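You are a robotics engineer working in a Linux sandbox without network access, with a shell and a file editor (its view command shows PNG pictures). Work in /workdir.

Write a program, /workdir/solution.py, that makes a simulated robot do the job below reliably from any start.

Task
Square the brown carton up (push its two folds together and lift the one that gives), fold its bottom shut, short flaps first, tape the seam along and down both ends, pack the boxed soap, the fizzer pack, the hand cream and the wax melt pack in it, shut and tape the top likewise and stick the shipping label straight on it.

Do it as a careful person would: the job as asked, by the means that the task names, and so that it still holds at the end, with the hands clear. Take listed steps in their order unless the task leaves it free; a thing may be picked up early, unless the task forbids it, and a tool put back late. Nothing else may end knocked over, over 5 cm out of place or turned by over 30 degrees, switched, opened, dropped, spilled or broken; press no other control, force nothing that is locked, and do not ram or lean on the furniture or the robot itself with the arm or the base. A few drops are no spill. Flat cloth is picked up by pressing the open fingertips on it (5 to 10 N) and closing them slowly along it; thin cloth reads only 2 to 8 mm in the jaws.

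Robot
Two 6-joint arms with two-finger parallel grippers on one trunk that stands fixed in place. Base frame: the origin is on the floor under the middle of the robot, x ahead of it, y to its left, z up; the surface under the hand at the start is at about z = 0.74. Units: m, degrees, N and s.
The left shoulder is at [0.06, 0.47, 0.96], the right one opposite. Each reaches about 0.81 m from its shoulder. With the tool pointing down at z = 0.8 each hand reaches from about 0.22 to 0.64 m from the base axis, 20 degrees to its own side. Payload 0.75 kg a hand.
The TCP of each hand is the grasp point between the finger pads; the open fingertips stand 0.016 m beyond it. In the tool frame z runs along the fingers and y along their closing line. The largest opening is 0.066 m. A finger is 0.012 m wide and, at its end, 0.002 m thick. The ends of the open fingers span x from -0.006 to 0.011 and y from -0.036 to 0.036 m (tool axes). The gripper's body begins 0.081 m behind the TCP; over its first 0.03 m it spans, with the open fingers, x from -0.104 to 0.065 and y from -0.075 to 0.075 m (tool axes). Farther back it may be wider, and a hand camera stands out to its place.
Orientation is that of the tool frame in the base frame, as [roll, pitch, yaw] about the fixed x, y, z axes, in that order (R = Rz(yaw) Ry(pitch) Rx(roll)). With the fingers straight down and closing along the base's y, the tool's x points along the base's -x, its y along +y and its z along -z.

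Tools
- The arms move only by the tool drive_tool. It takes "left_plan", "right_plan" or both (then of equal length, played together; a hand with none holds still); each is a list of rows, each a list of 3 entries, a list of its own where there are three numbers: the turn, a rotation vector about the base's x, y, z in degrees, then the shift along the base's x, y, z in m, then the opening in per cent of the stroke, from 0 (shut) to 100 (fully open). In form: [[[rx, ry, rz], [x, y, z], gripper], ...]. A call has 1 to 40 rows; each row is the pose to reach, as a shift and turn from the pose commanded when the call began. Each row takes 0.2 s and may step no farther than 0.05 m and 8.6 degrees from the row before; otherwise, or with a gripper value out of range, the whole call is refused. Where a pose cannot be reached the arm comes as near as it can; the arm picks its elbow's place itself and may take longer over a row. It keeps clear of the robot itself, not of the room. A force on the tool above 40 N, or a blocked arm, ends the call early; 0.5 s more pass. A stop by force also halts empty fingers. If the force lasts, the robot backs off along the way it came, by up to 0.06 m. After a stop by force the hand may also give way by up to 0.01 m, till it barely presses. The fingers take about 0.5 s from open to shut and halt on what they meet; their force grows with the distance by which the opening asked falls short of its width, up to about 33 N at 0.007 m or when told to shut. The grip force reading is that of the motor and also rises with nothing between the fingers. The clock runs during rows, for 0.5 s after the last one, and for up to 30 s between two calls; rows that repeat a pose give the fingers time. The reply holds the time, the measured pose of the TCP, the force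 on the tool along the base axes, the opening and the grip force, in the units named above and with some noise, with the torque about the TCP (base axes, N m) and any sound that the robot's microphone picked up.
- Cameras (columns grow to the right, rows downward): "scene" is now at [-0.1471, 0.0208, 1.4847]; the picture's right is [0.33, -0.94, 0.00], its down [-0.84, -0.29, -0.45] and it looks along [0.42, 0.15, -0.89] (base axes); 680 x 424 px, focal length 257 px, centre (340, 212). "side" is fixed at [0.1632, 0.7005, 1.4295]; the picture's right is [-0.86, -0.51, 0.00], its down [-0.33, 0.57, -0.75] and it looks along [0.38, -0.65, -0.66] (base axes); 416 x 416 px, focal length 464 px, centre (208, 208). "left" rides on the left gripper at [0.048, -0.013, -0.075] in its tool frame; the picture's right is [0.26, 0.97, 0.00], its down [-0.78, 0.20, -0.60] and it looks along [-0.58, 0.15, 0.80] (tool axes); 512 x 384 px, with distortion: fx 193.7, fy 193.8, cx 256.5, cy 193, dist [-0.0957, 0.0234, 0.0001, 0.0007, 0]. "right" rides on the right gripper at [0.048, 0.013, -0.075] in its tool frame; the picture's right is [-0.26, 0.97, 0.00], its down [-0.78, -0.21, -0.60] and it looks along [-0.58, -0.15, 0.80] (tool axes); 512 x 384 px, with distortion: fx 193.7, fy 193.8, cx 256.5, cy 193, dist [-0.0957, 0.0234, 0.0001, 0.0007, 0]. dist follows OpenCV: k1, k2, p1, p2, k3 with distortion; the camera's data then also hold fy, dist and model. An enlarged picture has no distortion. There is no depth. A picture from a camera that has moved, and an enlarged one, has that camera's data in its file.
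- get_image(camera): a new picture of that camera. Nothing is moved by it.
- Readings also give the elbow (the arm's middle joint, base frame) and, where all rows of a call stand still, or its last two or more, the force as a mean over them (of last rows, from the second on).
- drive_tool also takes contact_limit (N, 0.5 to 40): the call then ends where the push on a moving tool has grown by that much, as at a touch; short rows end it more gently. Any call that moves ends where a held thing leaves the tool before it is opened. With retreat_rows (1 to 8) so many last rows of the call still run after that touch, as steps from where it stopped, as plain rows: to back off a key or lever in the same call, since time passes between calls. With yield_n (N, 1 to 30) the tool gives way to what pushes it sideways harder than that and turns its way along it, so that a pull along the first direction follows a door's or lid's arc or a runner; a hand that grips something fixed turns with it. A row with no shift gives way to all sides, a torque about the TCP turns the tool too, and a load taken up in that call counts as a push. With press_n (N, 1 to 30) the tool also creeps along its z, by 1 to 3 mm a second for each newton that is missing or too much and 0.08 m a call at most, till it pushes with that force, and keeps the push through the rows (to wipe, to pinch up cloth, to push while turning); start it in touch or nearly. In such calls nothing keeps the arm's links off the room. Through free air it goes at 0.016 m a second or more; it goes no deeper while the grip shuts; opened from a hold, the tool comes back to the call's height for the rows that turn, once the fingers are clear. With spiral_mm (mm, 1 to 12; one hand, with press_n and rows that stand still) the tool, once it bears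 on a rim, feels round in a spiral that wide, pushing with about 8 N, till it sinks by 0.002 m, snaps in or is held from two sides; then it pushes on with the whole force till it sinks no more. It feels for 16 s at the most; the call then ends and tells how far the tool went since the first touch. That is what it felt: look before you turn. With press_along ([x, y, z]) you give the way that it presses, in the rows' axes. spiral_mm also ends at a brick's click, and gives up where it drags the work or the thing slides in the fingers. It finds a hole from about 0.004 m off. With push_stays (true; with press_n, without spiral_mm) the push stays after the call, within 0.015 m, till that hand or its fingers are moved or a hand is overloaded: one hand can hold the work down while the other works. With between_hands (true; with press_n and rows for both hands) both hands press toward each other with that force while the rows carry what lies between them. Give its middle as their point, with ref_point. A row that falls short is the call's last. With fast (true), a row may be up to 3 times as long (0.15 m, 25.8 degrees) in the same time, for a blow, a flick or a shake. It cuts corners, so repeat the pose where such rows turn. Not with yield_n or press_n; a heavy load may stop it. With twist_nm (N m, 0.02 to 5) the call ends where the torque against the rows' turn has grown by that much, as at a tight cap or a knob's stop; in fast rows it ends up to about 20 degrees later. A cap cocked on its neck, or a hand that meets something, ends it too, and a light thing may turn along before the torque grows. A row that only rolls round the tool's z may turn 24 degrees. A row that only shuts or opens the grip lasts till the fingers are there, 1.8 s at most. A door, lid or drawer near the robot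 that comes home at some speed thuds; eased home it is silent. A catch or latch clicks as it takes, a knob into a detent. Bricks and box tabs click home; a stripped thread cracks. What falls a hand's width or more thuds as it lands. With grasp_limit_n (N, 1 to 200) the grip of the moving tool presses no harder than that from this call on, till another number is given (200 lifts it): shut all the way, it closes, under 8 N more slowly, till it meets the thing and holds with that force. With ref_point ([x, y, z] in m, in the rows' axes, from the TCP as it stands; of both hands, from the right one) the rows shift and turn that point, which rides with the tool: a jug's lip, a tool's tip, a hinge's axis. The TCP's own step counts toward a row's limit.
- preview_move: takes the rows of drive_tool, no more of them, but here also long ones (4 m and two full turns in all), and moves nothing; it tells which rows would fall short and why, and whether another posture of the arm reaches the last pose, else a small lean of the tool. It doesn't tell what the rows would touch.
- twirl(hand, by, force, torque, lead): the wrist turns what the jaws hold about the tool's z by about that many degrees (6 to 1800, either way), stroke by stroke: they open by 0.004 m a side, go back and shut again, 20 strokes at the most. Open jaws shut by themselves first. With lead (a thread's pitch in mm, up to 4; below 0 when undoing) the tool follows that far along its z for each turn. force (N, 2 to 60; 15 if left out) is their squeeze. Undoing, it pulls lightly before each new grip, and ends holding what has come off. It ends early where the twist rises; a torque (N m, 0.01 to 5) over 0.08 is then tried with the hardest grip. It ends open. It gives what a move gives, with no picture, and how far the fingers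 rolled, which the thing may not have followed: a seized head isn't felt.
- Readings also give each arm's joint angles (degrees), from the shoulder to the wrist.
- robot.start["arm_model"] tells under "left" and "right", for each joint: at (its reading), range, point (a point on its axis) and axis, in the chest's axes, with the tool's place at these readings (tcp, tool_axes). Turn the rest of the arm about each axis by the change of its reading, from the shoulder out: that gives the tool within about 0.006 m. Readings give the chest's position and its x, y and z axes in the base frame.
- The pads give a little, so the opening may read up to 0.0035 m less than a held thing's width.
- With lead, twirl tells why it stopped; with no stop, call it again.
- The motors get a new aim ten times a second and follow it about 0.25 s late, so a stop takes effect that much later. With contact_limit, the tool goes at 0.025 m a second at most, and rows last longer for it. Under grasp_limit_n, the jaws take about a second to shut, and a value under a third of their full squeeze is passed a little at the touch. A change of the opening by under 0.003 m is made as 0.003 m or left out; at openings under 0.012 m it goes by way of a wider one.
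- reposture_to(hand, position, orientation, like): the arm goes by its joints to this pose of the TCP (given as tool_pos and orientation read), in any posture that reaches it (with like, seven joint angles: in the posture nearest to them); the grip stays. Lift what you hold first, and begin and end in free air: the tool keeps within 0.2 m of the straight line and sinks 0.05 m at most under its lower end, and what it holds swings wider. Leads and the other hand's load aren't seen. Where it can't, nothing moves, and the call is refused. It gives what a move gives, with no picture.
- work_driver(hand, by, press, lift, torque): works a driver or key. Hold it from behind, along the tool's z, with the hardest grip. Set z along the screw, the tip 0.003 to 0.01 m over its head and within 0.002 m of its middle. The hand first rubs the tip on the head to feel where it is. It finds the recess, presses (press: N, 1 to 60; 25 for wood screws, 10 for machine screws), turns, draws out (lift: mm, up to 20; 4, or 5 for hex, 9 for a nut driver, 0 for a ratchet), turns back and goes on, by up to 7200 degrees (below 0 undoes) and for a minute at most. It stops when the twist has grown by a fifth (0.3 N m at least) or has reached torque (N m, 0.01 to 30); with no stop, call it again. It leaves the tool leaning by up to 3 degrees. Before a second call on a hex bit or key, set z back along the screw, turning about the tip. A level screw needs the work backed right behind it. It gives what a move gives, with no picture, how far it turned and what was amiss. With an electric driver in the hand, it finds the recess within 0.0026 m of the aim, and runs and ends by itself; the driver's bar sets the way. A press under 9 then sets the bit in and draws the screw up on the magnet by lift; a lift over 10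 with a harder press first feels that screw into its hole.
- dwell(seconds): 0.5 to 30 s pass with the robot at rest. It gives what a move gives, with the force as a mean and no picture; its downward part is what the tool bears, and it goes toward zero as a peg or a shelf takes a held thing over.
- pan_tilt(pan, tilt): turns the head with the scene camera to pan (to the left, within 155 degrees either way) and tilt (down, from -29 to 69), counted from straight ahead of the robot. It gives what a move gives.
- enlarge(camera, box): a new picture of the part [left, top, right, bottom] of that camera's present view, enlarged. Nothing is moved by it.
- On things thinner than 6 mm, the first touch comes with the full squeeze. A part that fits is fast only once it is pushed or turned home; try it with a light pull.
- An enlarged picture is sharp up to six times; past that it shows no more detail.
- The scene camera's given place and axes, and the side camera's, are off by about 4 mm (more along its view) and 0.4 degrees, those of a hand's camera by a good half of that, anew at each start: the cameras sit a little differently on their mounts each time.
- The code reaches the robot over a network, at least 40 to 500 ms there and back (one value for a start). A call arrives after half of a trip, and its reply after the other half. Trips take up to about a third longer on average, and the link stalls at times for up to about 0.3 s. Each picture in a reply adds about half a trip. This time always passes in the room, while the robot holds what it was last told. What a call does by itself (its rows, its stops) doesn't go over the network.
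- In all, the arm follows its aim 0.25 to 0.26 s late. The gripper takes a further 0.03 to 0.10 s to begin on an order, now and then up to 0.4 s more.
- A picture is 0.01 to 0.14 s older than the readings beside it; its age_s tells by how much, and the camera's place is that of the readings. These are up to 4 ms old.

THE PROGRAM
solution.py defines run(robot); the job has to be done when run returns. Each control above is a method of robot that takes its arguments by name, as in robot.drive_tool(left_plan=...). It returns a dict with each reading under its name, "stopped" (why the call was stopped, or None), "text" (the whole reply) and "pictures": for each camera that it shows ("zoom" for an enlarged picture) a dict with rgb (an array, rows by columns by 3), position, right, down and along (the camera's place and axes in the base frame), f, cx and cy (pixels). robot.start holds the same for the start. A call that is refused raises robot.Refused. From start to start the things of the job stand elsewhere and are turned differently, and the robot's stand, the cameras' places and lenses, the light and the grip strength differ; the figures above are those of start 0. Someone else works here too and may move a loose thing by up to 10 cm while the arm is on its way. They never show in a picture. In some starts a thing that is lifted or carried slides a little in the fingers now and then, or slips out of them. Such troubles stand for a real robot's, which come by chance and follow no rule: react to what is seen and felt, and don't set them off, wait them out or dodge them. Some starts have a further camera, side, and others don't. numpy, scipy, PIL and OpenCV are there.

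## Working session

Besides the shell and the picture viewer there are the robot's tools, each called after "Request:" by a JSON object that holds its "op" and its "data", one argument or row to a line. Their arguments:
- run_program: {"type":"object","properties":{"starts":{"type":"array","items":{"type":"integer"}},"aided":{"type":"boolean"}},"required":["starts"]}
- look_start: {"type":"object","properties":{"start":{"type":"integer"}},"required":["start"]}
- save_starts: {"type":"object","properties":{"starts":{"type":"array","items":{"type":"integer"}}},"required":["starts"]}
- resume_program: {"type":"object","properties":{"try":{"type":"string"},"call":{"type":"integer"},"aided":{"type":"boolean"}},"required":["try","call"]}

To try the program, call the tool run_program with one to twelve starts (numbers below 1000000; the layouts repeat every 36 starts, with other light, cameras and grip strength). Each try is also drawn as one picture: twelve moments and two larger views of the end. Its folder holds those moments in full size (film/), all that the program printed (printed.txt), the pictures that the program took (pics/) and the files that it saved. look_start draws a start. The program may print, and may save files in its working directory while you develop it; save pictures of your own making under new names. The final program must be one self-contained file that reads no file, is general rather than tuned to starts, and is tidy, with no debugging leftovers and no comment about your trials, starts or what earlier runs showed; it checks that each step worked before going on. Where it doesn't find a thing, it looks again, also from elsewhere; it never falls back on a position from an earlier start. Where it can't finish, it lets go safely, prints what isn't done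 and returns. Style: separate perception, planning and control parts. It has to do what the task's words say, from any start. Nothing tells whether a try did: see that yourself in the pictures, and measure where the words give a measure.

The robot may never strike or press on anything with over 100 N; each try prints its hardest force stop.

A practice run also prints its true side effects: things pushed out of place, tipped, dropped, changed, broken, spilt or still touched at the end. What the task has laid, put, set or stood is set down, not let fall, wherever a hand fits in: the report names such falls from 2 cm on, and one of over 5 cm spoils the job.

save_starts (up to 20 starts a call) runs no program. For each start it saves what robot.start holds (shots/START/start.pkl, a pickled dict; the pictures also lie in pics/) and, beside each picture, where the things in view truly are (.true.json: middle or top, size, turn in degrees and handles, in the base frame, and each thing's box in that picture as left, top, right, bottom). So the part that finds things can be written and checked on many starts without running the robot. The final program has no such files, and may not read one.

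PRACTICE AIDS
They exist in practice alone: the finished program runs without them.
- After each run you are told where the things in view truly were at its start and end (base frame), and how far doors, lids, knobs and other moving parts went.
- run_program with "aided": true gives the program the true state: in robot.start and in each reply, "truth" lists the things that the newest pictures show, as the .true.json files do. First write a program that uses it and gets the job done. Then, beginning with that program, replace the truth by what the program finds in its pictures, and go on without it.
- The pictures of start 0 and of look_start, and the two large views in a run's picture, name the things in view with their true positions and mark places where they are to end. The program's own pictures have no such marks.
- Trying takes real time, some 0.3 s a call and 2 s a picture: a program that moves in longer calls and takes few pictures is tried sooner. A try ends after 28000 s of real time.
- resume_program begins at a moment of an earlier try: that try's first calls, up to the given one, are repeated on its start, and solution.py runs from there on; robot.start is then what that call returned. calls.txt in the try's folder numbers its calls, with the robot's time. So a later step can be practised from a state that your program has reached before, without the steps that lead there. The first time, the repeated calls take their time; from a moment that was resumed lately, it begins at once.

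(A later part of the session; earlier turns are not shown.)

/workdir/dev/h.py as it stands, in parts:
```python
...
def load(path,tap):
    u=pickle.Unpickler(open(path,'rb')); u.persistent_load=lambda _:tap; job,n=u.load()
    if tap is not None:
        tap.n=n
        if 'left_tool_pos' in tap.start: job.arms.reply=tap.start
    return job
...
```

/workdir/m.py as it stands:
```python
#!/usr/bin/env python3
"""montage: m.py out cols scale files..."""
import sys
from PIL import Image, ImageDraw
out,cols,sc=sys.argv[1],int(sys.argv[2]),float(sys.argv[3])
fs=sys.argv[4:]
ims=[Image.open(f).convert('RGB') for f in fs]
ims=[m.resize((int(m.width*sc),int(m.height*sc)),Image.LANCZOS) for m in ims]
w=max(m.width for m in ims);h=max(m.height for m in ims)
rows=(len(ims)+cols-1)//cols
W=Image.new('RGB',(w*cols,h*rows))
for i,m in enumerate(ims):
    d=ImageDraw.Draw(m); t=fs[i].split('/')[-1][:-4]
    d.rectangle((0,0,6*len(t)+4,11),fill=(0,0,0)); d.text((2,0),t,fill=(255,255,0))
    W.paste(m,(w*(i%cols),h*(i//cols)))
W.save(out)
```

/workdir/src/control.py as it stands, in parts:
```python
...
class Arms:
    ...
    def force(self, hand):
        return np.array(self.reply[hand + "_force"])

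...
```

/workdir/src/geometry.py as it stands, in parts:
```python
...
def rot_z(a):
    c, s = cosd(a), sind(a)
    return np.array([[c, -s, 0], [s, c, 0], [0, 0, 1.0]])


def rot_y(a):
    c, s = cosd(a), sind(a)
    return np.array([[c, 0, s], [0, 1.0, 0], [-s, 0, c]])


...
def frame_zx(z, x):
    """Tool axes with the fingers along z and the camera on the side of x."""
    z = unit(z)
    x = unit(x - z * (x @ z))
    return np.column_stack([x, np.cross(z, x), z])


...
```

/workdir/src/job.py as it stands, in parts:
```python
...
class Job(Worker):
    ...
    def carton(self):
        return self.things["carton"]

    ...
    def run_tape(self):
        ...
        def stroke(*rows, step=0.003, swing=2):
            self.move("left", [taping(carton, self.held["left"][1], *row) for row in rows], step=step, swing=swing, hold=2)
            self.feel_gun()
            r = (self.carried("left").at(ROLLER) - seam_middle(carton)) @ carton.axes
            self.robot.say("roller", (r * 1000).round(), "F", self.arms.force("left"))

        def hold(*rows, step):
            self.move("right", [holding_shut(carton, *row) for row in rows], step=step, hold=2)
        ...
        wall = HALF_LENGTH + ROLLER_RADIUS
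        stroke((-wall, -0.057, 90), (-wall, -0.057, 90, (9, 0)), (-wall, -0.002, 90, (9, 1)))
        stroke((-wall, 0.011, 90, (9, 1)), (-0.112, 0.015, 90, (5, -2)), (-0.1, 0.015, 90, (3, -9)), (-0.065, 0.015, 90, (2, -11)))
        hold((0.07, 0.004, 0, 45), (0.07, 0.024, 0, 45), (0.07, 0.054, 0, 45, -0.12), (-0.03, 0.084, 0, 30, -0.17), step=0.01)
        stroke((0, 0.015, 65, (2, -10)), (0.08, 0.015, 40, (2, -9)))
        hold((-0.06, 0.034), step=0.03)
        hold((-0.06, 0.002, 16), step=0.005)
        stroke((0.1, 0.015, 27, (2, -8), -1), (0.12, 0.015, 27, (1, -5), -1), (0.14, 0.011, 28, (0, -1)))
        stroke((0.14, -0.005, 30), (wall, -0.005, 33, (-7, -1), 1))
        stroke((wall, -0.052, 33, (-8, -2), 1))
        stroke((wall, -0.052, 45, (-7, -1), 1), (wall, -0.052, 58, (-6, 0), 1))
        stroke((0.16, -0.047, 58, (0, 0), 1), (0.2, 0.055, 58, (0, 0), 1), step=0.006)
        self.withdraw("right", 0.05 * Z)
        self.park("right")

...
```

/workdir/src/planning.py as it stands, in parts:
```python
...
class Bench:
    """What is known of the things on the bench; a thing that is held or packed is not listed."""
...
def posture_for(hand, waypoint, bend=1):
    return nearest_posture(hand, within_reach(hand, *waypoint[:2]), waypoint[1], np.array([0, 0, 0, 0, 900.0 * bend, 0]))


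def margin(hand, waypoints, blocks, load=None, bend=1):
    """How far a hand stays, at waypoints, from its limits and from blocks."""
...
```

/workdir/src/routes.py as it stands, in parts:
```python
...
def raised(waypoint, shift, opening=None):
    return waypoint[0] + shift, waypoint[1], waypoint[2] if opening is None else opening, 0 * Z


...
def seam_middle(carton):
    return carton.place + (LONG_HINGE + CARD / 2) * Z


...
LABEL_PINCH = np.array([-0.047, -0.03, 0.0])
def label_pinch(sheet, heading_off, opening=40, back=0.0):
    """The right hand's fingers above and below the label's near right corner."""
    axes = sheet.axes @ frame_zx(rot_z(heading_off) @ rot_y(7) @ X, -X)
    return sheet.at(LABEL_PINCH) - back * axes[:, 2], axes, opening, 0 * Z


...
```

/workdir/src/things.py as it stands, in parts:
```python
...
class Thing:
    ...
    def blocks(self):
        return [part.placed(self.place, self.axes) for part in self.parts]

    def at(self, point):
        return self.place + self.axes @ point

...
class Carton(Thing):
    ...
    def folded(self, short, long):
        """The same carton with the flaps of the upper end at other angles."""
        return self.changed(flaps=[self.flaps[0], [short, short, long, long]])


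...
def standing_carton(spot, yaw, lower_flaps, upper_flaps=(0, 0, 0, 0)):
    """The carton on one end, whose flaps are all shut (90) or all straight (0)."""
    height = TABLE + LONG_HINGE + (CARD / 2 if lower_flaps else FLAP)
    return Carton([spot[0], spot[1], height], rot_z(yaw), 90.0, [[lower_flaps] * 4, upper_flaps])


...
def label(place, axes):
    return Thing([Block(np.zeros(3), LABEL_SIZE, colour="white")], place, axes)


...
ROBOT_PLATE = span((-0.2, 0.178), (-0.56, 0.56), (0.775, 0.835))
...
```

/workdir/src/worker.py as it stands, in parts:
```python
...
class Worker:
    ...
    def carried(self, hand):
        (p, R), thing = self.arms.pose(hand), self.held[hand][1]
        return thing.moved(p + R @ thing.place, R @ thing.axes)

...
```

Request:
{"op": "resume_program", "data": {
  "try": "076_start4",
  "call": 358,
  "aided": true
}}

```text
start 4: the program ran to its end; ended at 1309 s after 64 calls; force stops 0; side effects: none; picture: runs/077_start4/film.png
truly, at the start (base frame, m): brown carton middle [0.329, 0.101, 0.742], turned -79.0 degrees; boxed soap middle [0.576, 0.211, 0.763], turned 70.0 degrees; brown carton inside top [0.286, 0.092, 0.818], turned -79.0 degrees; fizzer pack middle [0.612, 0.308, 0.767], turned 70.0 degrees; hand cream middle [0.5, 0.241, 0.764], turned 70.0 degrees; wax melt pack middle [0.538, 0.339, 0.761], turned 70.0 degrees; shipping label middle [0.338, -0.268, 0.815], turned -95.0 degrees; pink rosette middle [0.438, 0.474, 0.786], turned -90.0 degrees; brown carton back bottom flap middle [0.272, -0.063, 0.751], turned to 0.0 degrees (shut 90.0, open 0.0); brown carton back wall middle [0.359, -0.046, 0.751], turned to 178.0 degrees (shut 90.0, open 0.0); brown carton right bottom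 flap middle [0.283, -0.097, 0.744], turned to -0.0 degrees (shut 90.0, open 0.0); brown carton right wall middle [0.366, -0.08, 0.744], turned to 2.0 degrees (shut 90.0, open 0.0); hat box price card middle [0.512, 0.47, 0.783], turned -90.0 degrees; brown carton front bottom flap middle [0.242, 0.084, 0.742], turned to 0.0 degrees (shut 90.0, open 0.0); greeting card pick middle [0.578, 0.472, 0.805], turned -90.0 degrees; brown carton left bottom flap middle [0.239, 0.119, 0.748], turned to 0.0 degrees (shut 90.0, open 0.0)
truly, at the end (base frame, m): brown carton middle [0.381, 0.031, 0.792], turned -134.0 degrees; boxed soap middle [0.32, 0.028, 0.762], turned 46.0 degrees; brown carton inside top [0.325, 0.084, 0.748], turned -134.0 degrees; fizzer pack middle [0.288, 0.11, 0.765], turned -134.0 degrees; hand cream middle [0.391, 0.088, 0.763], turned 45.0 degrees; wax melt pack middle [0.347, 0.157, 0.76], turned 45.0 degrees; shipping label middle [0.338, -0.268, 0.815], turned -95.0 degrees; brown carton left top flap middle [0.376, 0.139, 0.839], turned to 90.1 degrees (shut 90.0, open 0.0); brown carton left wall middle [0.403, 0.166, 0.792], turned to 90.8 degrees (shut 90.0, open 0.0); order board middle [0.557, 0.273, 0.744], turned 70.0 degrees; brown carton left bottom flap middle [0.376, 0.139, 0.745], turned to 89.7 degrees (shut 90.0, open 0.0); brown carton back top flap middle [0.299, 0.112, 0.843], turned to 90.3 degrees (shut 90.0, open 0.0); brown carton front top flap middle [0.353, 0.057, 0.843], turned to 90.3 degrees (shut 90.0, open 0.0); brown carton back wall middle [0.271, 0.139, 0.792], turned to 89.2 degrees (shut 90.0, open 0.0); greeting card pick middle [0.578, 0.472, 0.805], turned -90.0 degrees; hat box price card middle [0.512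, 0.47, 0.783], turned -90.0 degrees
truly, parts that move: brown carton back bottom flap turns from 90 (shut) to 0 (open) degrees: 0 at the start, 0 to 90.2 on the way, 90 at the end; brown carton back wall turns from 90 (shut) to 0 (open) degrees: 178 at the start, 88.8 to 178 on the way, 89.2 at the end; brown carton right bottom flap turns from 90 (shut) to 0 (open) degrees: -0 at the start, -0 to 89.9 on the way, 89.7 at the end; brown carton right wall turns from 90 (shut) to 0 (open) degrees: 2 at the start, 2 to 91.2 on the way, 90.8 at the end; brown carton front bottom flap turns from 90 (shut) to 0 (open) degrees: 0 at the start, 0 to 90.2 on the way, 90 at the end; brown carton left bottom flap turns from 90 (shut) to 0 (open) degrees: 0 at the start, 0 to 89.9 on the way, 89.7 at the end; brown carton back top flap turns from 90 (shut) to 0 (open) degrees: -55.8 at the start, -55.8 to 90.3 on the way, 90.3 at the end; brown carton left top flap turns from 90 (shut) to 0 (open) degrees: -0 at the start, -0 to 141.2 on the way, 90.1 at the end
FAILED 12 tape the top Failure('the tape does not cover the seam and both ends') call 422
```

```bash
cd /workdir && W=170 dev/l 077 358 500 | head -60; ls runs/077_start4/sg; python dev/v.py 77 421p 422p
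```

```text
[358] == 12 tape the top
[361] track gun 6 (0.575,-0.013,0.769 y-83.0) | true 
[362] plan take the tape gun 11 
[367] track gun 0 (0.575,-0.013,0.769 y-83.0) | true [ 0.576 -0.023 0.769] y-85.0 t0
[378] track gun 1 (0.563,-0.055,0.769 y-85.0) | true [ 0.564 -0.064 0.769] y-86.0 t0
[380] gun width 0.0219 tilt 30
[385] tcp in gun [-89.155 -26.5 -2.242] swivel 54.19886486714332
[389] track carton 0 (0.323,0.089,0.793 y47.2) sh90 fl[90, 90, 51, 47] | true [0.38, 0.03, 0.792] y-134.0 t90 babf=90 batf=50 frtf=46 lebf=90 letf=88 lew=91 ritf=87
[392] seek carton (0.323,0.089,0.793 y47.1) sh90 fl[90, 90, 90, 90] | true [0.38, 0.03, 0.792] y-134.0 t90 babf=90 batf=90 frbf=90 frtf=90 lebf=90 letf=90 lew=91
[393] roller [-148. 2. -46.] F [-0.3 -0.8 -1.6]
[398] tcp in gun [-89.793 -26.5 -2.257] swivel 54.50712098159792
[399] drive_tool ['heard: rip, snap, rip, rip']
[399] roller [-109. -2. -7.] F [-3.7 -3.7 -7.7]
[400] roller [-67. 2. 11.] F [-1.2 -4.9 7.3]
[404] roller [86. 2. 2.] F [-5.1 0.5 0.1]
[407] roller [137. -2. 8.] F [-5.7 -1.3 -3.3]
[408] roller [89. -0. 10.] F [ 4. -0.4 -5.2]
[409] roller [ 81. -9. -11.] F [1.4 1.3 9.5]
[410] roller [ 72. -19. -6.] F [ 2.9 1.8 11.7]
[411] roller [176. -4. 62.] F [-6.8 0.9 -6.2]
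[414] drive_tool ['heard: snap']
[418] plan look from nearby 48 
[422] tape [1. 1. 0.179]
[422] FAILED Traceback (most recent call last):
360.pkl
361.pkl
366.pkl
367.pkl
371.pkl
372.pkl
377.pkl
378.pkl
384.pkl
385.pkl
389.pkl
392.pkl
397.pkl
398.pkl
421.pkl
422.pkl
```

View /tmp/a.png

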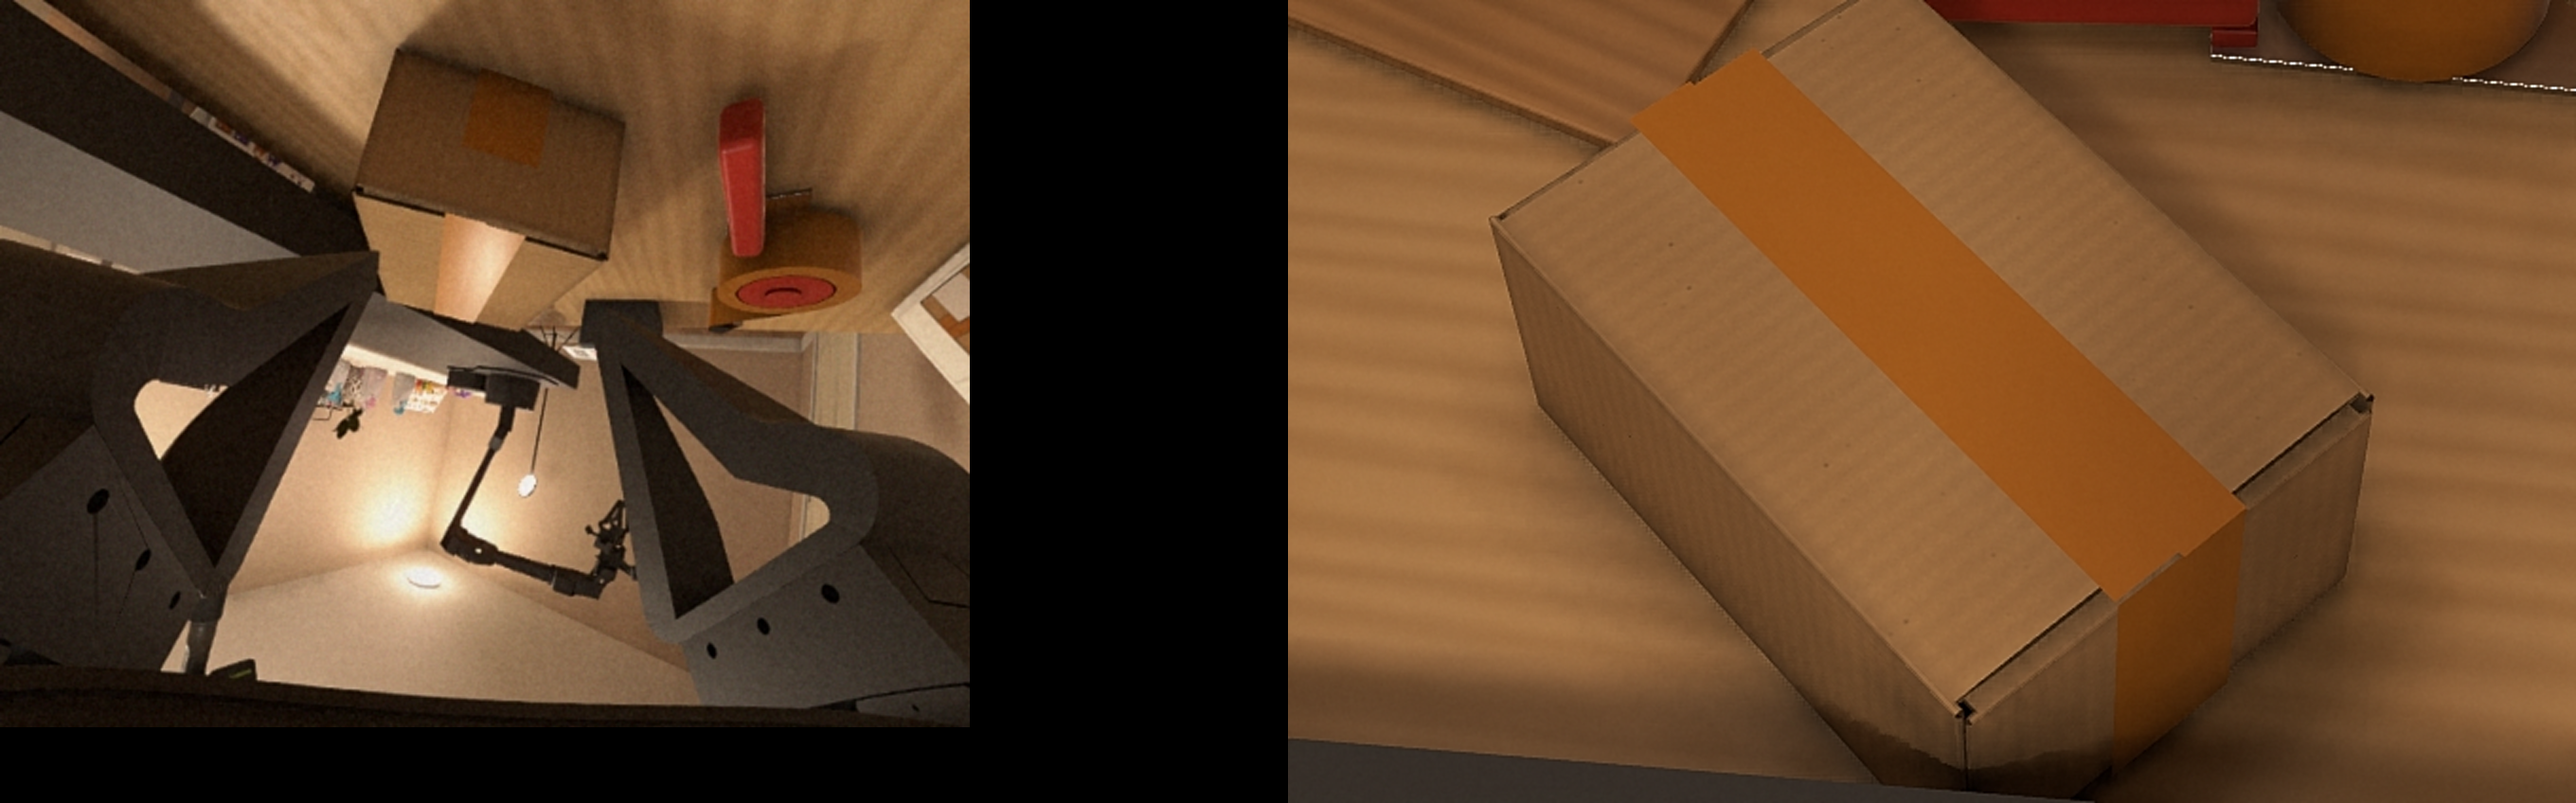

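```bash
cd /workdir && W=130 dev/t 077 398 416 | sed 's/|.*//'; echo; ls runs | grep -E "^07[2-4]"; for r in 072 074_start4; do dev/l $r | grep -E "roller|snap" | head -12; done;  W=130 dev/t 074_start4 170 200 | sed 's/|.*//' | grep -E "L p.*w2[0-9]" | tail -12
```

```text
[399] L p[225.7,-25.1,1030.9] lag[-10.0,-5.2,6.4] push[6,7,1] F[-4,-4,-8] w22 
[400] L p[254.9,13.1,1050.3] lag[2.3,1.3,4.0] push[1,1,-11] F[-1,-5,7] w22 
[401] R p[430.1,-49.1,945.8] lag[-2.6,0.5,3.1] push[0,0,0] F[6,5,0] w66 
[404] L p[466.6,241.6,1001.3] lag[-1.4,-2.9,10.4] push[1,1,-9] F[-5,0,0] w22 
[405] R p[280.7,46.3,896.0] lag[1.8,-1.2,2.9] push[0,0,0] F[-1,-6,1] w66 
[406] R p[279.2,43.3,860.7] lag[3.2,1.7,6.2] push[0,0,-16] F[-6,-11,24] w65 
[407] L p[524.6,300.4,975.6] lag[0.9,3.3,2.6] push[0,0,-1] F[-6,-1,-3] w22 
[408] L p[499.3,265.5,969.7] lag[9.0,19.8,5.6] push[-5,-5,-1] F[4,0,-5] w22 
[409] L p[501.2,261.1,940.3] lag[7.2,24.2,-12.1] push[-5,-6,-2] F[1,1,10] w23 
[410] L p[454.0,212.0,1004.9] lag[6.4,21.6,-28.6] push[-4,-4,0] F[3,2,12] w23 
[411] L p[509.6,282.6,1081.9] lag[1.2,5.3,1.3] push[0,0,0] F[-7,1,-6] w22 
[412] R p[280.6,46.2,912.3] lag[1.9,-1.2,4.6] push[0,0,0] F[0,0,-3] w66 
[413] R p[345.5,-606.1,1095.7] lag[-1.0,3.4,-1.2] push[0,0,0] F[3,-1,2] w66 
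[414] L p[523.2,65.0,928.7] lag[3.0,2.3,-1.7] push[0,0,0] F[-8,6,-4] w22 
[415] L p[531.3,23.3,795.0] lag[-1.6,4.2,-8.0] push[0,0,0] F[-6,5,0] w22 
[416] L p[530.4,24.8,768.4] lag[-0.7,2.8,-1.4] push[0,0,-4] F[-2,1,1] w22 

072_start11
073_start11
073_start4
074_start4
[186] roller [-146. 3. -49.] F [ 1.6 -12.1 -1. ]
[191] roller [-72. -24. 14.] F [ 0.2 4.4 -3.3]
[192] roller [-59. -3. 13.] F [ 1.1 -7.4 6.9]
[196] roller [92. 2. 5.] F [-5.5 0.2 0.9]
[199] roller [143. -0. 8.] F [-7.5 0.1 -5.3]
[200] roller [123. -2. 7.] F [12.7 4.3 -1.3]
[201] roller [120. 0. -41.] F [ 6.4 7.1 -1.6]
[202] drive_tool ['heard: snap']
[202] roller [120. -2. -45.] F [10.2 3.6 -4.8]
[203] roller [184. -1. 66.] F [-8.5 2.1 -8.3]
[175] roller [-145. 4. -51.] F [ 1. -10.9 -0.5]
[180] roller [-104. -11. 4.] F [-4.2 1.1 -4. ]
[181] roller [-62. -1. 12.] F [ 0. -6.3 10.1]
[185] roller [90. 1. -0.] F [-4.3 0. -0.3]
[188] roller [141. 1. 5.] F [-6.9 1.2 -4.4]
[189] roller [116. -0. 5.] F [10.6 4.6 -3.3]
[190] roller [113. 1. -46.] F [ 4.3 6.3 -1.9]
[191] drive_tool ['heard: snap']
[191] roller [112. -2. -45.] F [10.2 4. -3.8]
[192] roller [181. -1. 62.] F [-7.4 2. -7.9]
[177] L p[209.0,-111.3,1060.8] lag[0.0,-0.3,-0.1] push[0,0,0] F[0,-2,-4] w22 
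[180] L p[239.0,-91.5,1114.2] lag[-17.2,-6.0,-4.9] push[6,7,1] F[-4,1,-4] w23 
[181] L p[265.3,-53.4,1122.9] lag[-1.7,0.2,3.4] push[1,1,-11] F[0,-6,10] w22 
[185] L p[477.7,172.0,1072.0] lag[-4.8,-3.3,12.2] push[1,1,-9] F[-4,0,0] w22 
[188] L p[534.0,231.7,1046.8] lag[-0.3,1.3,4.0] push[0,0,-1] F[-7,1,-4] w22 
[189] L p[518.6,216.1,1043.3] lag[-2.2,-1.3,4.5] push[-5,-5,-1] F[11,5,-3] w22 
[190] L p[516.3,212.5,993.7] lag[0.1,2.3,7.1] push[-5,-6,-2] F[4,6,-2] w23 
[191] L p[472.3,166.2,1046.8] lag[-4.0,-2.3,1.6] push[-4,-4,0] F[10,4,-4] w23 
[192] L p[518.8,215.6,1155.0] lag[0.3,2.1,0.5] push[0,0,0] F[-7,2,-8] w22 
[195] L p[531.5,112.5,927.8] lag[-0.4,0.1,-0.8] push[0,0,0] F[0,0,-2] w22 
[196] L p[540.4,73.0,795.3] lag[-4.7,-0.1,-8.3] push[0,0,0] F[-6,4,0] w22 
[197] L p[540.6,74.0,769.8] lag[-5.0,-1.1,-2.8] push[0,0,-4] F[-5,4,5] w22 
```

```bash
cd /workdir && dev/p <<'E'
sub('src/job.py','''            r = (self.carried("left").at(ROLLER) - seam_middle(carton)) @ carton.axes
            self.robot.say("roller", (r * 1000).round(), "F", self.arms.force("left"))
''','''            r = (self.carried("left").at(ROLLER) - seam_middle(carton)) @ carton.axes
            self.robot.say("roller", (r * 1000).round(), "F", self.arms.force("left"))
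            return r
''')
sub('src/job.py','''        stroke((0.14, -0.005, 30), (wall, -0.005, 33, (-7, -1), 1))
''','''        for depth in (-0.014, -0.025):
            if stroke((0.143, depth, 30), (wall, depth, 31, (-3, -1)), (wall, depth + 0.003, 33, (-7, -1), 1))[0] > wall - 0.022:
                break
            stroke((0.143, 0.015, 28))
''')
E
```

```text
(no output)
```

Request:
{"op": "resume_program", "data": {
  "try": "076_start4",
  "call": 358,
  "aided": true
}}

```text
start 4: the program ran to its end; ended at 1344 s after 77 calls; force stops 0; side effects: none; picture: runs/078_start4/film.png
truly, at the start (base frame, m): brown carton middle [0.329, 0.101, 0.742], turned -79.0 degrees; boxed soap middle [0.576, 0.211, 0.763], turned 70.0 degrees; brown carton inside top [0.286, 0.092, 0.818], turned -79.0 degrees; fizzer pack middle [0.612, 0.308, 0.767], turned 70.0 degrees; hand cream middle [0.5, 0.241, 0.764], turned 70.0 degrees; wax melt pack middle [0.538, 0.339, 0.761], turned 70.0 degrees; shipping label middle [0.338, -0.268, 0.815], turned -95.0 degrees; pink rosette middle [0.438, 0.474, 0.786], turned -90.0 degrees; brown carton back bottom flap middle [0.272, -0.063, 0.751], turned to 0.0 degrees (shut 90.0, open 0.0); brown carton back wall middle [0.359, -0.046, 0.751], turned to 178.0 degrees (shut 90.0, open 0.0); brown carton right bottom flap middle [0.283, -0.097, 0.744], turned to -0.0 degrees (shut 90.0, open 0.0); brown carton right wall middle [0.366, -0.08, 0.744], turned to 2.0 degrees (shut 90.0, open 0.0); hat box price card middle [0.512, 0.47, 0.783], turned -90.0 degrees; brown carton front bottom flap middle [0.242, 0.084, 0.742], turned to 0.0 degrees (shut 90.0, open 0.0); greeting card pick middle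 [0.578, 0.472, 0.805], turned -90.0 degrees; brown carton left bottom flap middle [0.239, 0.119, 0.748], turned to 0.0 degrees (shut 90.0, open 0.0)
truly, at the end (base frame, m): brown carton middle [0.381, 0.031, 0.792], turned -134.0 degrees; shipping label middle [0.338, -0.268, 0.815], turned -95.0 degrees; label feeder middle [0.364, -0.27, 0.777], turned -95.0 degrees; pink rosette middle [0.438, 0.474, 0.786], turned -90.0 degrees; brown carton right wall middle [0.249, 0.004, 0.792], turned to 90.8 degrees (shut 90.0, open 0.0); greeting card pick middle [0.578, 0.472, 0.805], turned -90.0 degrees; hat box price card middle [0.512, 0.47, 0.783], turned -90.0 degrees; brown carton right top flap middle [0.275, 0.031, 0.839], turned to 90.0 degrees (shut 90.0, open 0.0); green foam riser middle [0.518, 0.577, 0.777], turned -90.0 degrees; red tape gun middle [0.589, -0.11, 0.769], turned -93.0 degrees; brown carton front top flap middle [0.353, 0.057, 0.843], turned to 90.3 degrees (shut 90.0, open 0.0); pink soap rose middle [0.651, 0.602, 0.789], turned -90.0 degrees; brown carton front bottom flap middle [0.353, 0.057, 0.742], turned to 90.0 degrees (shut 90.0, open 0.0); trimmings board middle [0.548, 0.535, 0.759], turned -90.0 degrees; pink hat box middle [0.536, 0.78, 0.781], turned -90.0 degrees; pink soap rose middle [0.651, 0.535, 0.789], turned -90.0 degrees
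truly, parts that move: brown carton back bottom flap turns from 90 (shut) to 0 (open) degrees: 0 at the start, 0 to 0 on the way, 0 at the end; brown carton back wall turns from 90 (shut) to 0 (open) degrees: 178 at the start, 89.2 to 178 on the way, 89.2 at the end; brown carton right bottom flap turns from 90 (shut) to 0 (open) degrees: -0 at the start, -0 to 89.7 on the way, 89.7 at the end; brown carton right wall turns from 90 (shut) to 0 (open) degrees: 2 at the start, 2 to 90.8 on the way, 90.8 at the end; brown carton front bottom flap turns from 90 (shut) to 0 (open) degrees: 0 at the start, 0 to 90 on the way, 90 at the end; brown carton left bottom flap turns from 90 (shut) to 0 (open) degrees: 0 at the start, 0 to 0 on the way, 0 at the end; brown carton back top flap turns from 90 (shut) to 0 (open) degrees: 50.4 at the start, 50.4 to 90.3 on the way, 90.3 at the end; brown carton front top flap turns from 90 (shut) to 0 (open) degrees: 45.7 at the start, 45.7 to 90.3 on the way, 90.3 at the end
FAILED 14 stick the label on Failure('a move ended early: out of reach') call 435
```

```bash
cd /workdir && W=170 dev/l 078 405 500 | head -40; W=130 dev/t 078 430 440 | sed 's/|.*//'; tail -8 runs/078_start4/dev.log | cut -c1-150;  dev/p <<'E'
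j=load('runs/078_start4/failed.pkl',None); print(fmt(j.things['label']), j.arms.aim['right'])
L=pickle.load(open('/workdir/dev/lay23.pkl','rb'))
for k in range(23):
    sh=L[k]['label']; o=dict(L[k]); o.pop('clutter'); b=Bench(o,o.pop('edge'))
    row=[]
    for off in (40,50,60,70,80,90):
        W=[label_pinch(sh,off,40,.045),label_pinch(sh,off)]
        row.append([round(1000*margin('right',W,[ROBOT_PLATE]+b.things['feeder'].blocks(),bend=bd)) for bd in (1,-1)])
    print(k,fmt(sh),row, posture_for('right',label_pinch(sh,70)).round())
E
```

```text
[406] roller [139. -2. 7.] F [-5.8 -0.6 -4.8]
[407] roller [117. -3. -6.] F [ 5.7 6. -5.1]
[408] drive_tool ['heard: rip, rip, snap, rip']
[408] roller [117. -2. -43.] F [ 6.8 7.9 -0.4]
[409] drive_tool ['heard: snap']
[409] roller [116. -5. -45.] F [10.9 5.4 -3.3]
[410] roller [179. -5. 63.] F [-5.7 0.8 -6.9]
[417] plan look from nearby 49 
[421] tape [1. 1. 1.]
[421] == 13 put the tape gun back
[423] track gun 9 (0.564,-0.065,0.769 y-85.5) | true 
[426] track gun 1 (0.564,-0.065,0.769 y-85.5) | true [ 0.564 -0.075 0.769] y-87.0 t0
[432] track gun 0 (0.597,-0.137,0.769 y-91.6) | true [ 0.596 -0.147 0.769] y-93.0 t0
[432] == 14 stick the label on
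[433] track carton 0 (0.323,0.091,0.793 y46.7) sh90 fl[90, 90, 90, 90] | true [0.381, 0.031, 0.792] y-134.0 t90 batf=90 frtf=90 letf=90 lew=91 ritf=90 riw=91
[434] drive_tool ['the right wrist leant on something, up to 18 N']
[435] drive_tool ["right hand out of reach, approached as far as the arm can: row 1 (row 1: the arm would meet the robot's body; short by 0.015 m and 4.0 degre", 'the rig
[435] FAILED Traceback (most recent call last):
[435] R p[286.0,-333.2,830.0] lag[0.0,0.0,0.0] push[0,0,0] F[4,0,3] w26 
  File "/workdir/src/worker.py", line 185, in go
    self.ensure(self.arms.travel(**{hand: way[:-1] + [(*forward(hand, goal), opening)]}, hold=hold, bend=np.sign(goal[4])))
    ~~~~~~~~~~~^^^^^^^^^^^^^^^^^^^^^^^^^^^^^^^^^^^^^^^^^^^^^^^^^^^^^^^^^^^^^^^^^^^^^^^^^^^^^^^^^^^^^^^^^^^^^^^^^^^^^^^^^^^^
  File "/workdir/src/worker.py", line 175, in ensure
    raise Failure("a move ended early: " + (self.arms.reply["stopped"] or "out of reach"))
geometry.Failure: a move ended early: out of reach

[435] SAVED failed
(0.341,-0.261,0.815 y-3.8) [ -16.9777   43.1695  155.9957   99.3039   85.8134 -116.2044]
0 (0.320,-0.256,0.815 y-10.0) [[-31, -31], [-33, -75], [-31, -40], [-31, -31], [-23, -23], [-2, -2]] [  11.   54.  160.  129.  105. -118.]
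1 (0.323,-0.207,0.815 y-4.0) [[-31, -31], [-31, -53], [-31, -33], [-25, -25], [-2, -2], [-2, -2]] [  22.   48.  155.  136.  100. -109.]
2 (0.366,-0.224,0.815 y2.0) [[-31, -38], [-25, -25], [-10, -10], [1, 1], [-1, -1], [-2, -2]] [   7.   44.  146.  116.   87. -101.]
3 (0.333,-0.325,0.815 y0.0) [[-31, -31], [-31, -31], [-25, -25], [-2, -2], [-1, -1], [-2, -2]] [ -24.   45.  150.   88.   82. -109.]
4 (0.338,-0.268,0.815 y-5.0) [[-31, -73], [-31, -41], [-31, -31], [-22, -22], [-1, -1], [-2, -2]] [  -1.   48.  155.  114.   93. -114.]
5 (0.333,-0.325,0.815 y0.0) [[-31, -31], [-31, -31], [-25, -25], [-2, -2], [-1, -1], [-2, -2]] [ -24.   45.  150.   88.   82. -109.]
6 (0.383,-0.225,0.815 y0.0) [[-28, -30], [-25, -25], [-7, -7], [1, 1], [-1, -1], [-2, -2]] [  8.  43. 144. 118.  87. -99.]
7 (0.358,-0.165,0.815 y5.0) [[-31, -31], [-25, -25], [-7, -7], [1, 1], [-1, -1], [-2, -2]] [ 21.  43. 143. 127.  87. -97.]
8 (0.383,-0.175,0.815 y0.0) [[-28, -28], [-25, -25], [-7, -7], [1, 1], [-1, -1], [-2, -2]] [ 21.  43. 142. 131.  86. -96.]
9 (0.420,-0.164,0.815 y7.0) [[-10, -10], [-2, -2], [-1, -1], [1, 1], [-1, -1], [-2, -2]] [ 16.  43. 130. 118.  80. -87.]
10 (0.395,-0.325,0.815 y13.0) [[-3, -3], [-2, -2], [-1, -1], [1, 1], [-1, -1], [-2, -2]] [-19.  43. 130.  78.  84. -86.]
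11 (0.361,-0.267,0.815 y-13.0) [[-31, -31], [-31, -62], [-31, -31], [-25, -25], [-5, -5], [-2, -2]] [   7.   49.  156.  130.   99. -111.]
12 (0.344,-0.288,0.815 y-2.0) [[-31, -58], [-31, -31], [-25, -25], [-6, -6], [-1, -1], [-2, -2]] [ -11.   46.  152.  103.   87. -110.]
13 (0.413,-0.158,0.815 y-13.0) [[-28, -28], [-25, -25], [-18, -18], [1, 1], [-1, -1], [-2, -2]] [ 33.  43. 140. 157.  86. -94.]
14 (0.333,-0.325,0.815 y0.0) [[-31, -31], [-31, -31], [-25, -25], [-2, -2], [-1, -1], [-2, -2]] [ -24.   45.  150.   88.   82. -109.]
15 (0.333,-0.325,0.815 y0.0) [[-31, -31], [-31, -31], [-25, -25], [-2, -2], [-1, -1], [-2, -2]] [ -24.   45.  150.   88.   82. -109.]
16 (0.333,-0.325,0.815 y0.0) [[-31, -31], [-31, -31], [-25, -25], [-2, -2], [-1, -1], [-2, -2]] [ -24.   45.  150.   88.   82. -109.]
17 (0.443,-0.273,0.815 y-2.0) [[-15, -15], [-2, -2], [-1, -1], [1, 1], [-1, -1], [-2, -2]] [ -3.  43. 135. 108.  82. -90.]
18 (0.333,-0.275,0.815 y0.0) [[-31, -67], [-31, -31], [-25, -25], [-8, -8], [-1, -1], [-2, -2]] [  -8.   47.  153.  104.   87. -112.]
19 (0.360,-0.326,0.815 y8.0) [[-27, -27], [-18, -18], [-1, -1], [1, 1], [-1, -1], [-2, -2]] [-22.  43. 140.  81.  83. -95.]
20 (0.364,-0.313,0.815 y-9.0) [[-31, -72], [-31, -31], [-25, -25], [-15, -15], [-1, -1], [-2, -2]] [ -14.   46.  152.  106.   88. -111.]
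21 (0.355,-0.187,0.815 y0.0) [[-31, -31], [-30, -30], [-22, -22], [1, 1], [-1, -1], [-2, -2]] [  20.   44.  147.  131.   91. -101.]
22 (0.328,-0.334,0.815 y0.0) [[-31, -31], [-31, -31], [-29, -29], [-7, -7], [-1, -1], [-2, -2]] [ -28.   45.  151.   84.   81. -109.]
```

```bash
cd /workdir && ls runs/064*/pics | tail -12; python - <<'E'
import json,glob
t=json.load(open(glob.glob('/workdir/shots/0/pics/*scene.true.json')[0]))
for x in (t if isinstance(t,list) else t.get('things',t)):
    if 'feeder' in str(x) or 'label' in str(x): print(x)
E
python m.py /tmp/a.png 3 0.7 $(ls runs/064*/pics/*.png | tail -9)
```

```text
517_zoom.json
517_zoom.png
519_zoom.json
519_zoom.png
521_zoom.json
521_zoom.png
523_zoom.json
523_zoom.png
524_right.json
524_right.png
525_zoom.json
525_zoom.png
{'name': 'shipping label', 'centre': [0.32, -0.256, 0.815], 'size': [0.076, 0.114, 0.0], 'yaw': -100.0, 'tilt': 0, 'foot_top_z': [0.814, 0.816], 'box': [462, 188, 498, 229]}
{'name': 'label feeder', 'centre': [0.345, -0.26, 0.777], 'size': [0.12, 0.118, 0.075], 'yaw': -100.0, 'tilt': 0, 'foot_top_z': [0.74, 0.815], 'box': [449, 179, 507, 232]}
```

View /tmp/a.png

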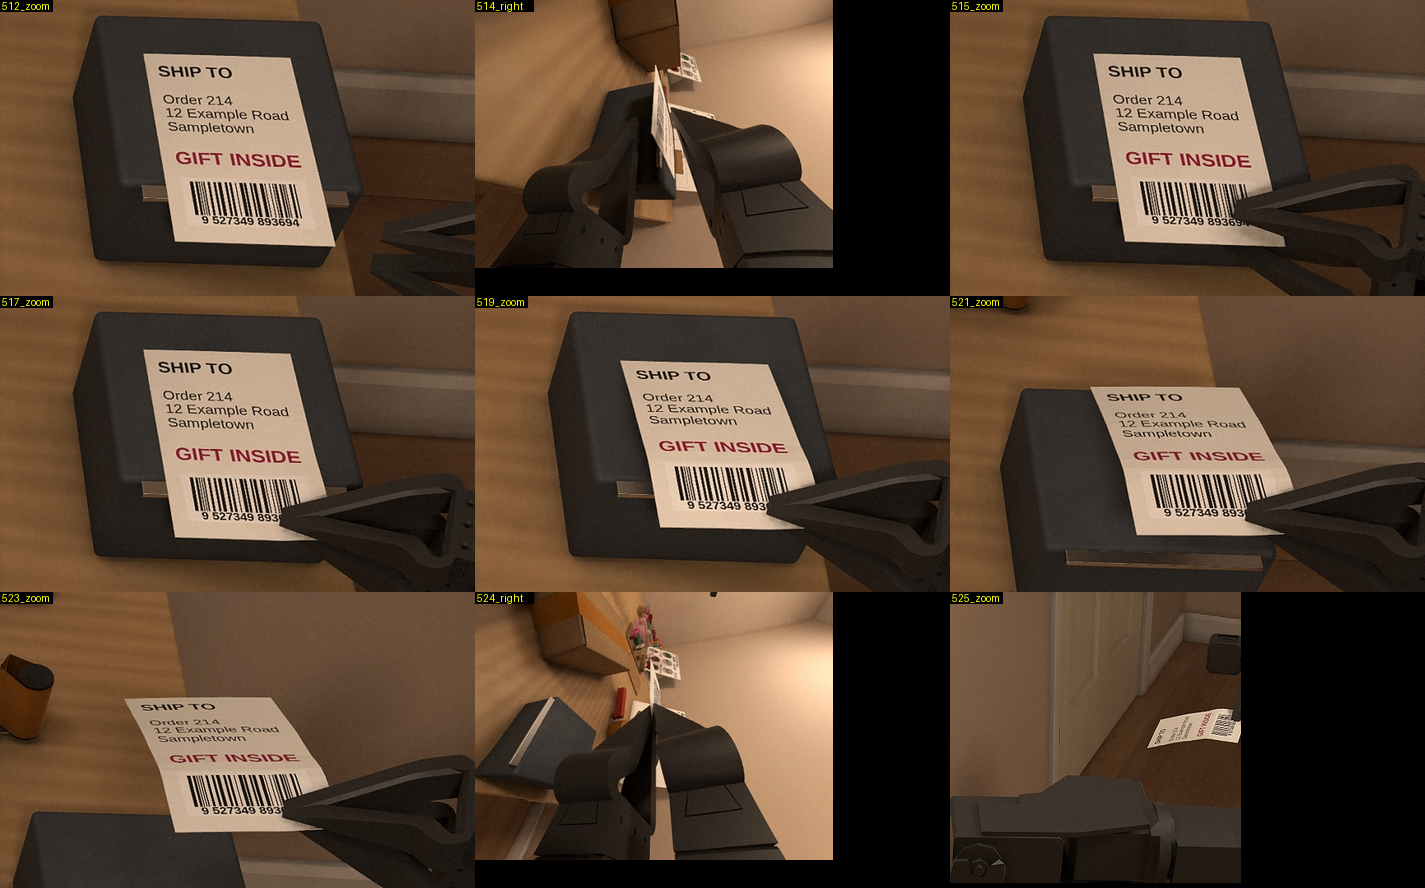

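```bash
cd /workdir && dev/p <<'E'
betw('src/routes.py','LABEL_PINCH =','def label_pressing','''LABEL_PINCH, LABEL_BEND = np.array([-0.049, -0.031, 0.0]), np.array([-0.025, 0.0, 0.0])


def label_pinch(sheet, bearing, opening=0, back=0.0, peel=0.0):
    """The right hand's fingers above and below the label's near right corner, which they bend up by the angle peel."""
    bent = sheet.axes @ rot_y(peel)
    axes = bent @ frame_zx(rot_z(bearing) @ rot_y(7) @ X, -X)
    return sheet.at(LABEL_BEND) + bent @ (LABEL_PINCH - LABEL_BEND) - back * axes[:, 2], axes, opening, 0 * Z


def label_goal(carton):
    return label(seam_middle(carton) - 0.0375 * carton.axes[:, 1], carton.axes)


''')
E
dev/p <<'E'
L=pickle.load(open('/workdir/dev/lay23.pkl','rb'))
for k in (0,1,3,4,11,20,13,22,10,9):
    sh=L[k]['label']
    print(k,fmt(sh),[[round(1000*margin('right',[label_pinch(sh,off,70,.035,peel),label_pinch(sh,off,70,0,peel)],[ROBOT_PLATE])) for off in (70,77,84,90)] for peel in (0,12,20,28)])
for y in (-.06,-.015,.03,.06,.09,.12):
  for x in (.335,.38):
    c=standing_carton((x,y),45,90).folded(90,90); g=label_goal(c)
    print(x,y,[round(1000*margin('right',[raised(label_pinch(g,off),.009*Z),raised(label_pinch(g,off,20,.12),.06*Z)],[ROBOT_PLATE])) for off in (70,77,84,90)],posture_for('right',label_pinch(g,90)).round())
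E
```

```text
0 (0.320,-0.256,0.815 y-10.0) [[-31, -26, -12, 1], [-12, -11, -7, 1], [-10, 0, 4, 7], [-13, -1, 12, 15]]
1 (0.323,-0.207,0.815 y-4.0) [[-26, -10, 6, 7], [-7, -4, 7, 9], [6, 9, 14, 11], [5, 18, 19, 15]]
3 (0.333,-0.325,0.815 y0.0) [[-3, 7, 7, 7], [0, 13, 11, 9], [16, 18, 14, 11], [26, 24, 19, 15]]
4 (0.338,-0.268,0.815 y-5.0) [[-22, -3, 7, 7], [-2, 6, 11, 9], [13, 16, 14, 11], [17, 24, 19, 15]]
11 (0.361,-0.267,0.815 y-13.0) [[-26, -12, 7, 7], [-4, 1, 11, 9], [11, 13, 14, 11], [21, 24, 19, 15]]
20 (0.364,-0.313,0.815 y-9.0) [[-14, 7, 7, 7], [5, 13, 11, 9], [20, 18, 14, 11], [28, 24, 19, 15]]
13 (0.413,-0.158,0.815 y-13.0) [[6, 7, 7, 7], [15, 13, 11, 9], [21, 18, 14, 11], [28, 24, 19, 15]]
22 (0.328,-0.334,0.815 y0.0) [[-6, 7, 7, 7], [-2, 9, 11, 9], [13, 18, 14, 11], [21, 24, 19, 15]]
10 (0.395,-0.325,0.815 y13.0) [[7, 7, 7, 7], [15, 13, 11, 9], [21, 18, 14, 11], [28, 24, 19, 15]]
9 (0.420,-0.164,0.815 y7.0) [[7, 7, 7, 7], [15, 13, 11, 9], [21, 18, 14, 11], [28, 24, 19, 15]]
0.335 -0.06 [46, 40, 29, 19] [ 23.  52.  88.  69.  98. -52.]
0.38 -0.06 [39, 33, 21, 9] [ 21.  58.  74.  69. 102. -46.]
0.335 -0.015 [44, 39, 33, 24] [ 28.  54.  81.  73.  96. -48.]
0.38 -0.015 [35, 29, 22, 8] [ 26.  61.  67.  73. 100. -41.]
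0.335 0.03 [39, 33, 27, 21] [ 33.  58.  74.  77.  94. -43.]
0.38 0.03 [30, 23, 15, -1] [ 30.  65.  58.  76.  98. -35.]
0.335 0.06 [35, 29, 22, 15] [ 36.  61.  67.  79.  93. -39.]
0.38 0.06 [25, 18, 9, -12] [ 33.  69.  50.  78.  97. -30.]
0.335 0.09 [31, 24, 16, 8] [ 38.  64.  60.  80.  92. -34.]
0.38 0.09 [20, 12, 1, -59] [ 35.  74.  39.  80.  96. -24.]
0.335 0.12 [25, 18, 9, -1] [ 41.  69.  50.  82.  91. -29.]
0.38 0.12 [14, 4, -9, -51] [ 38.  83.  20.  81.  95. -14.]
```

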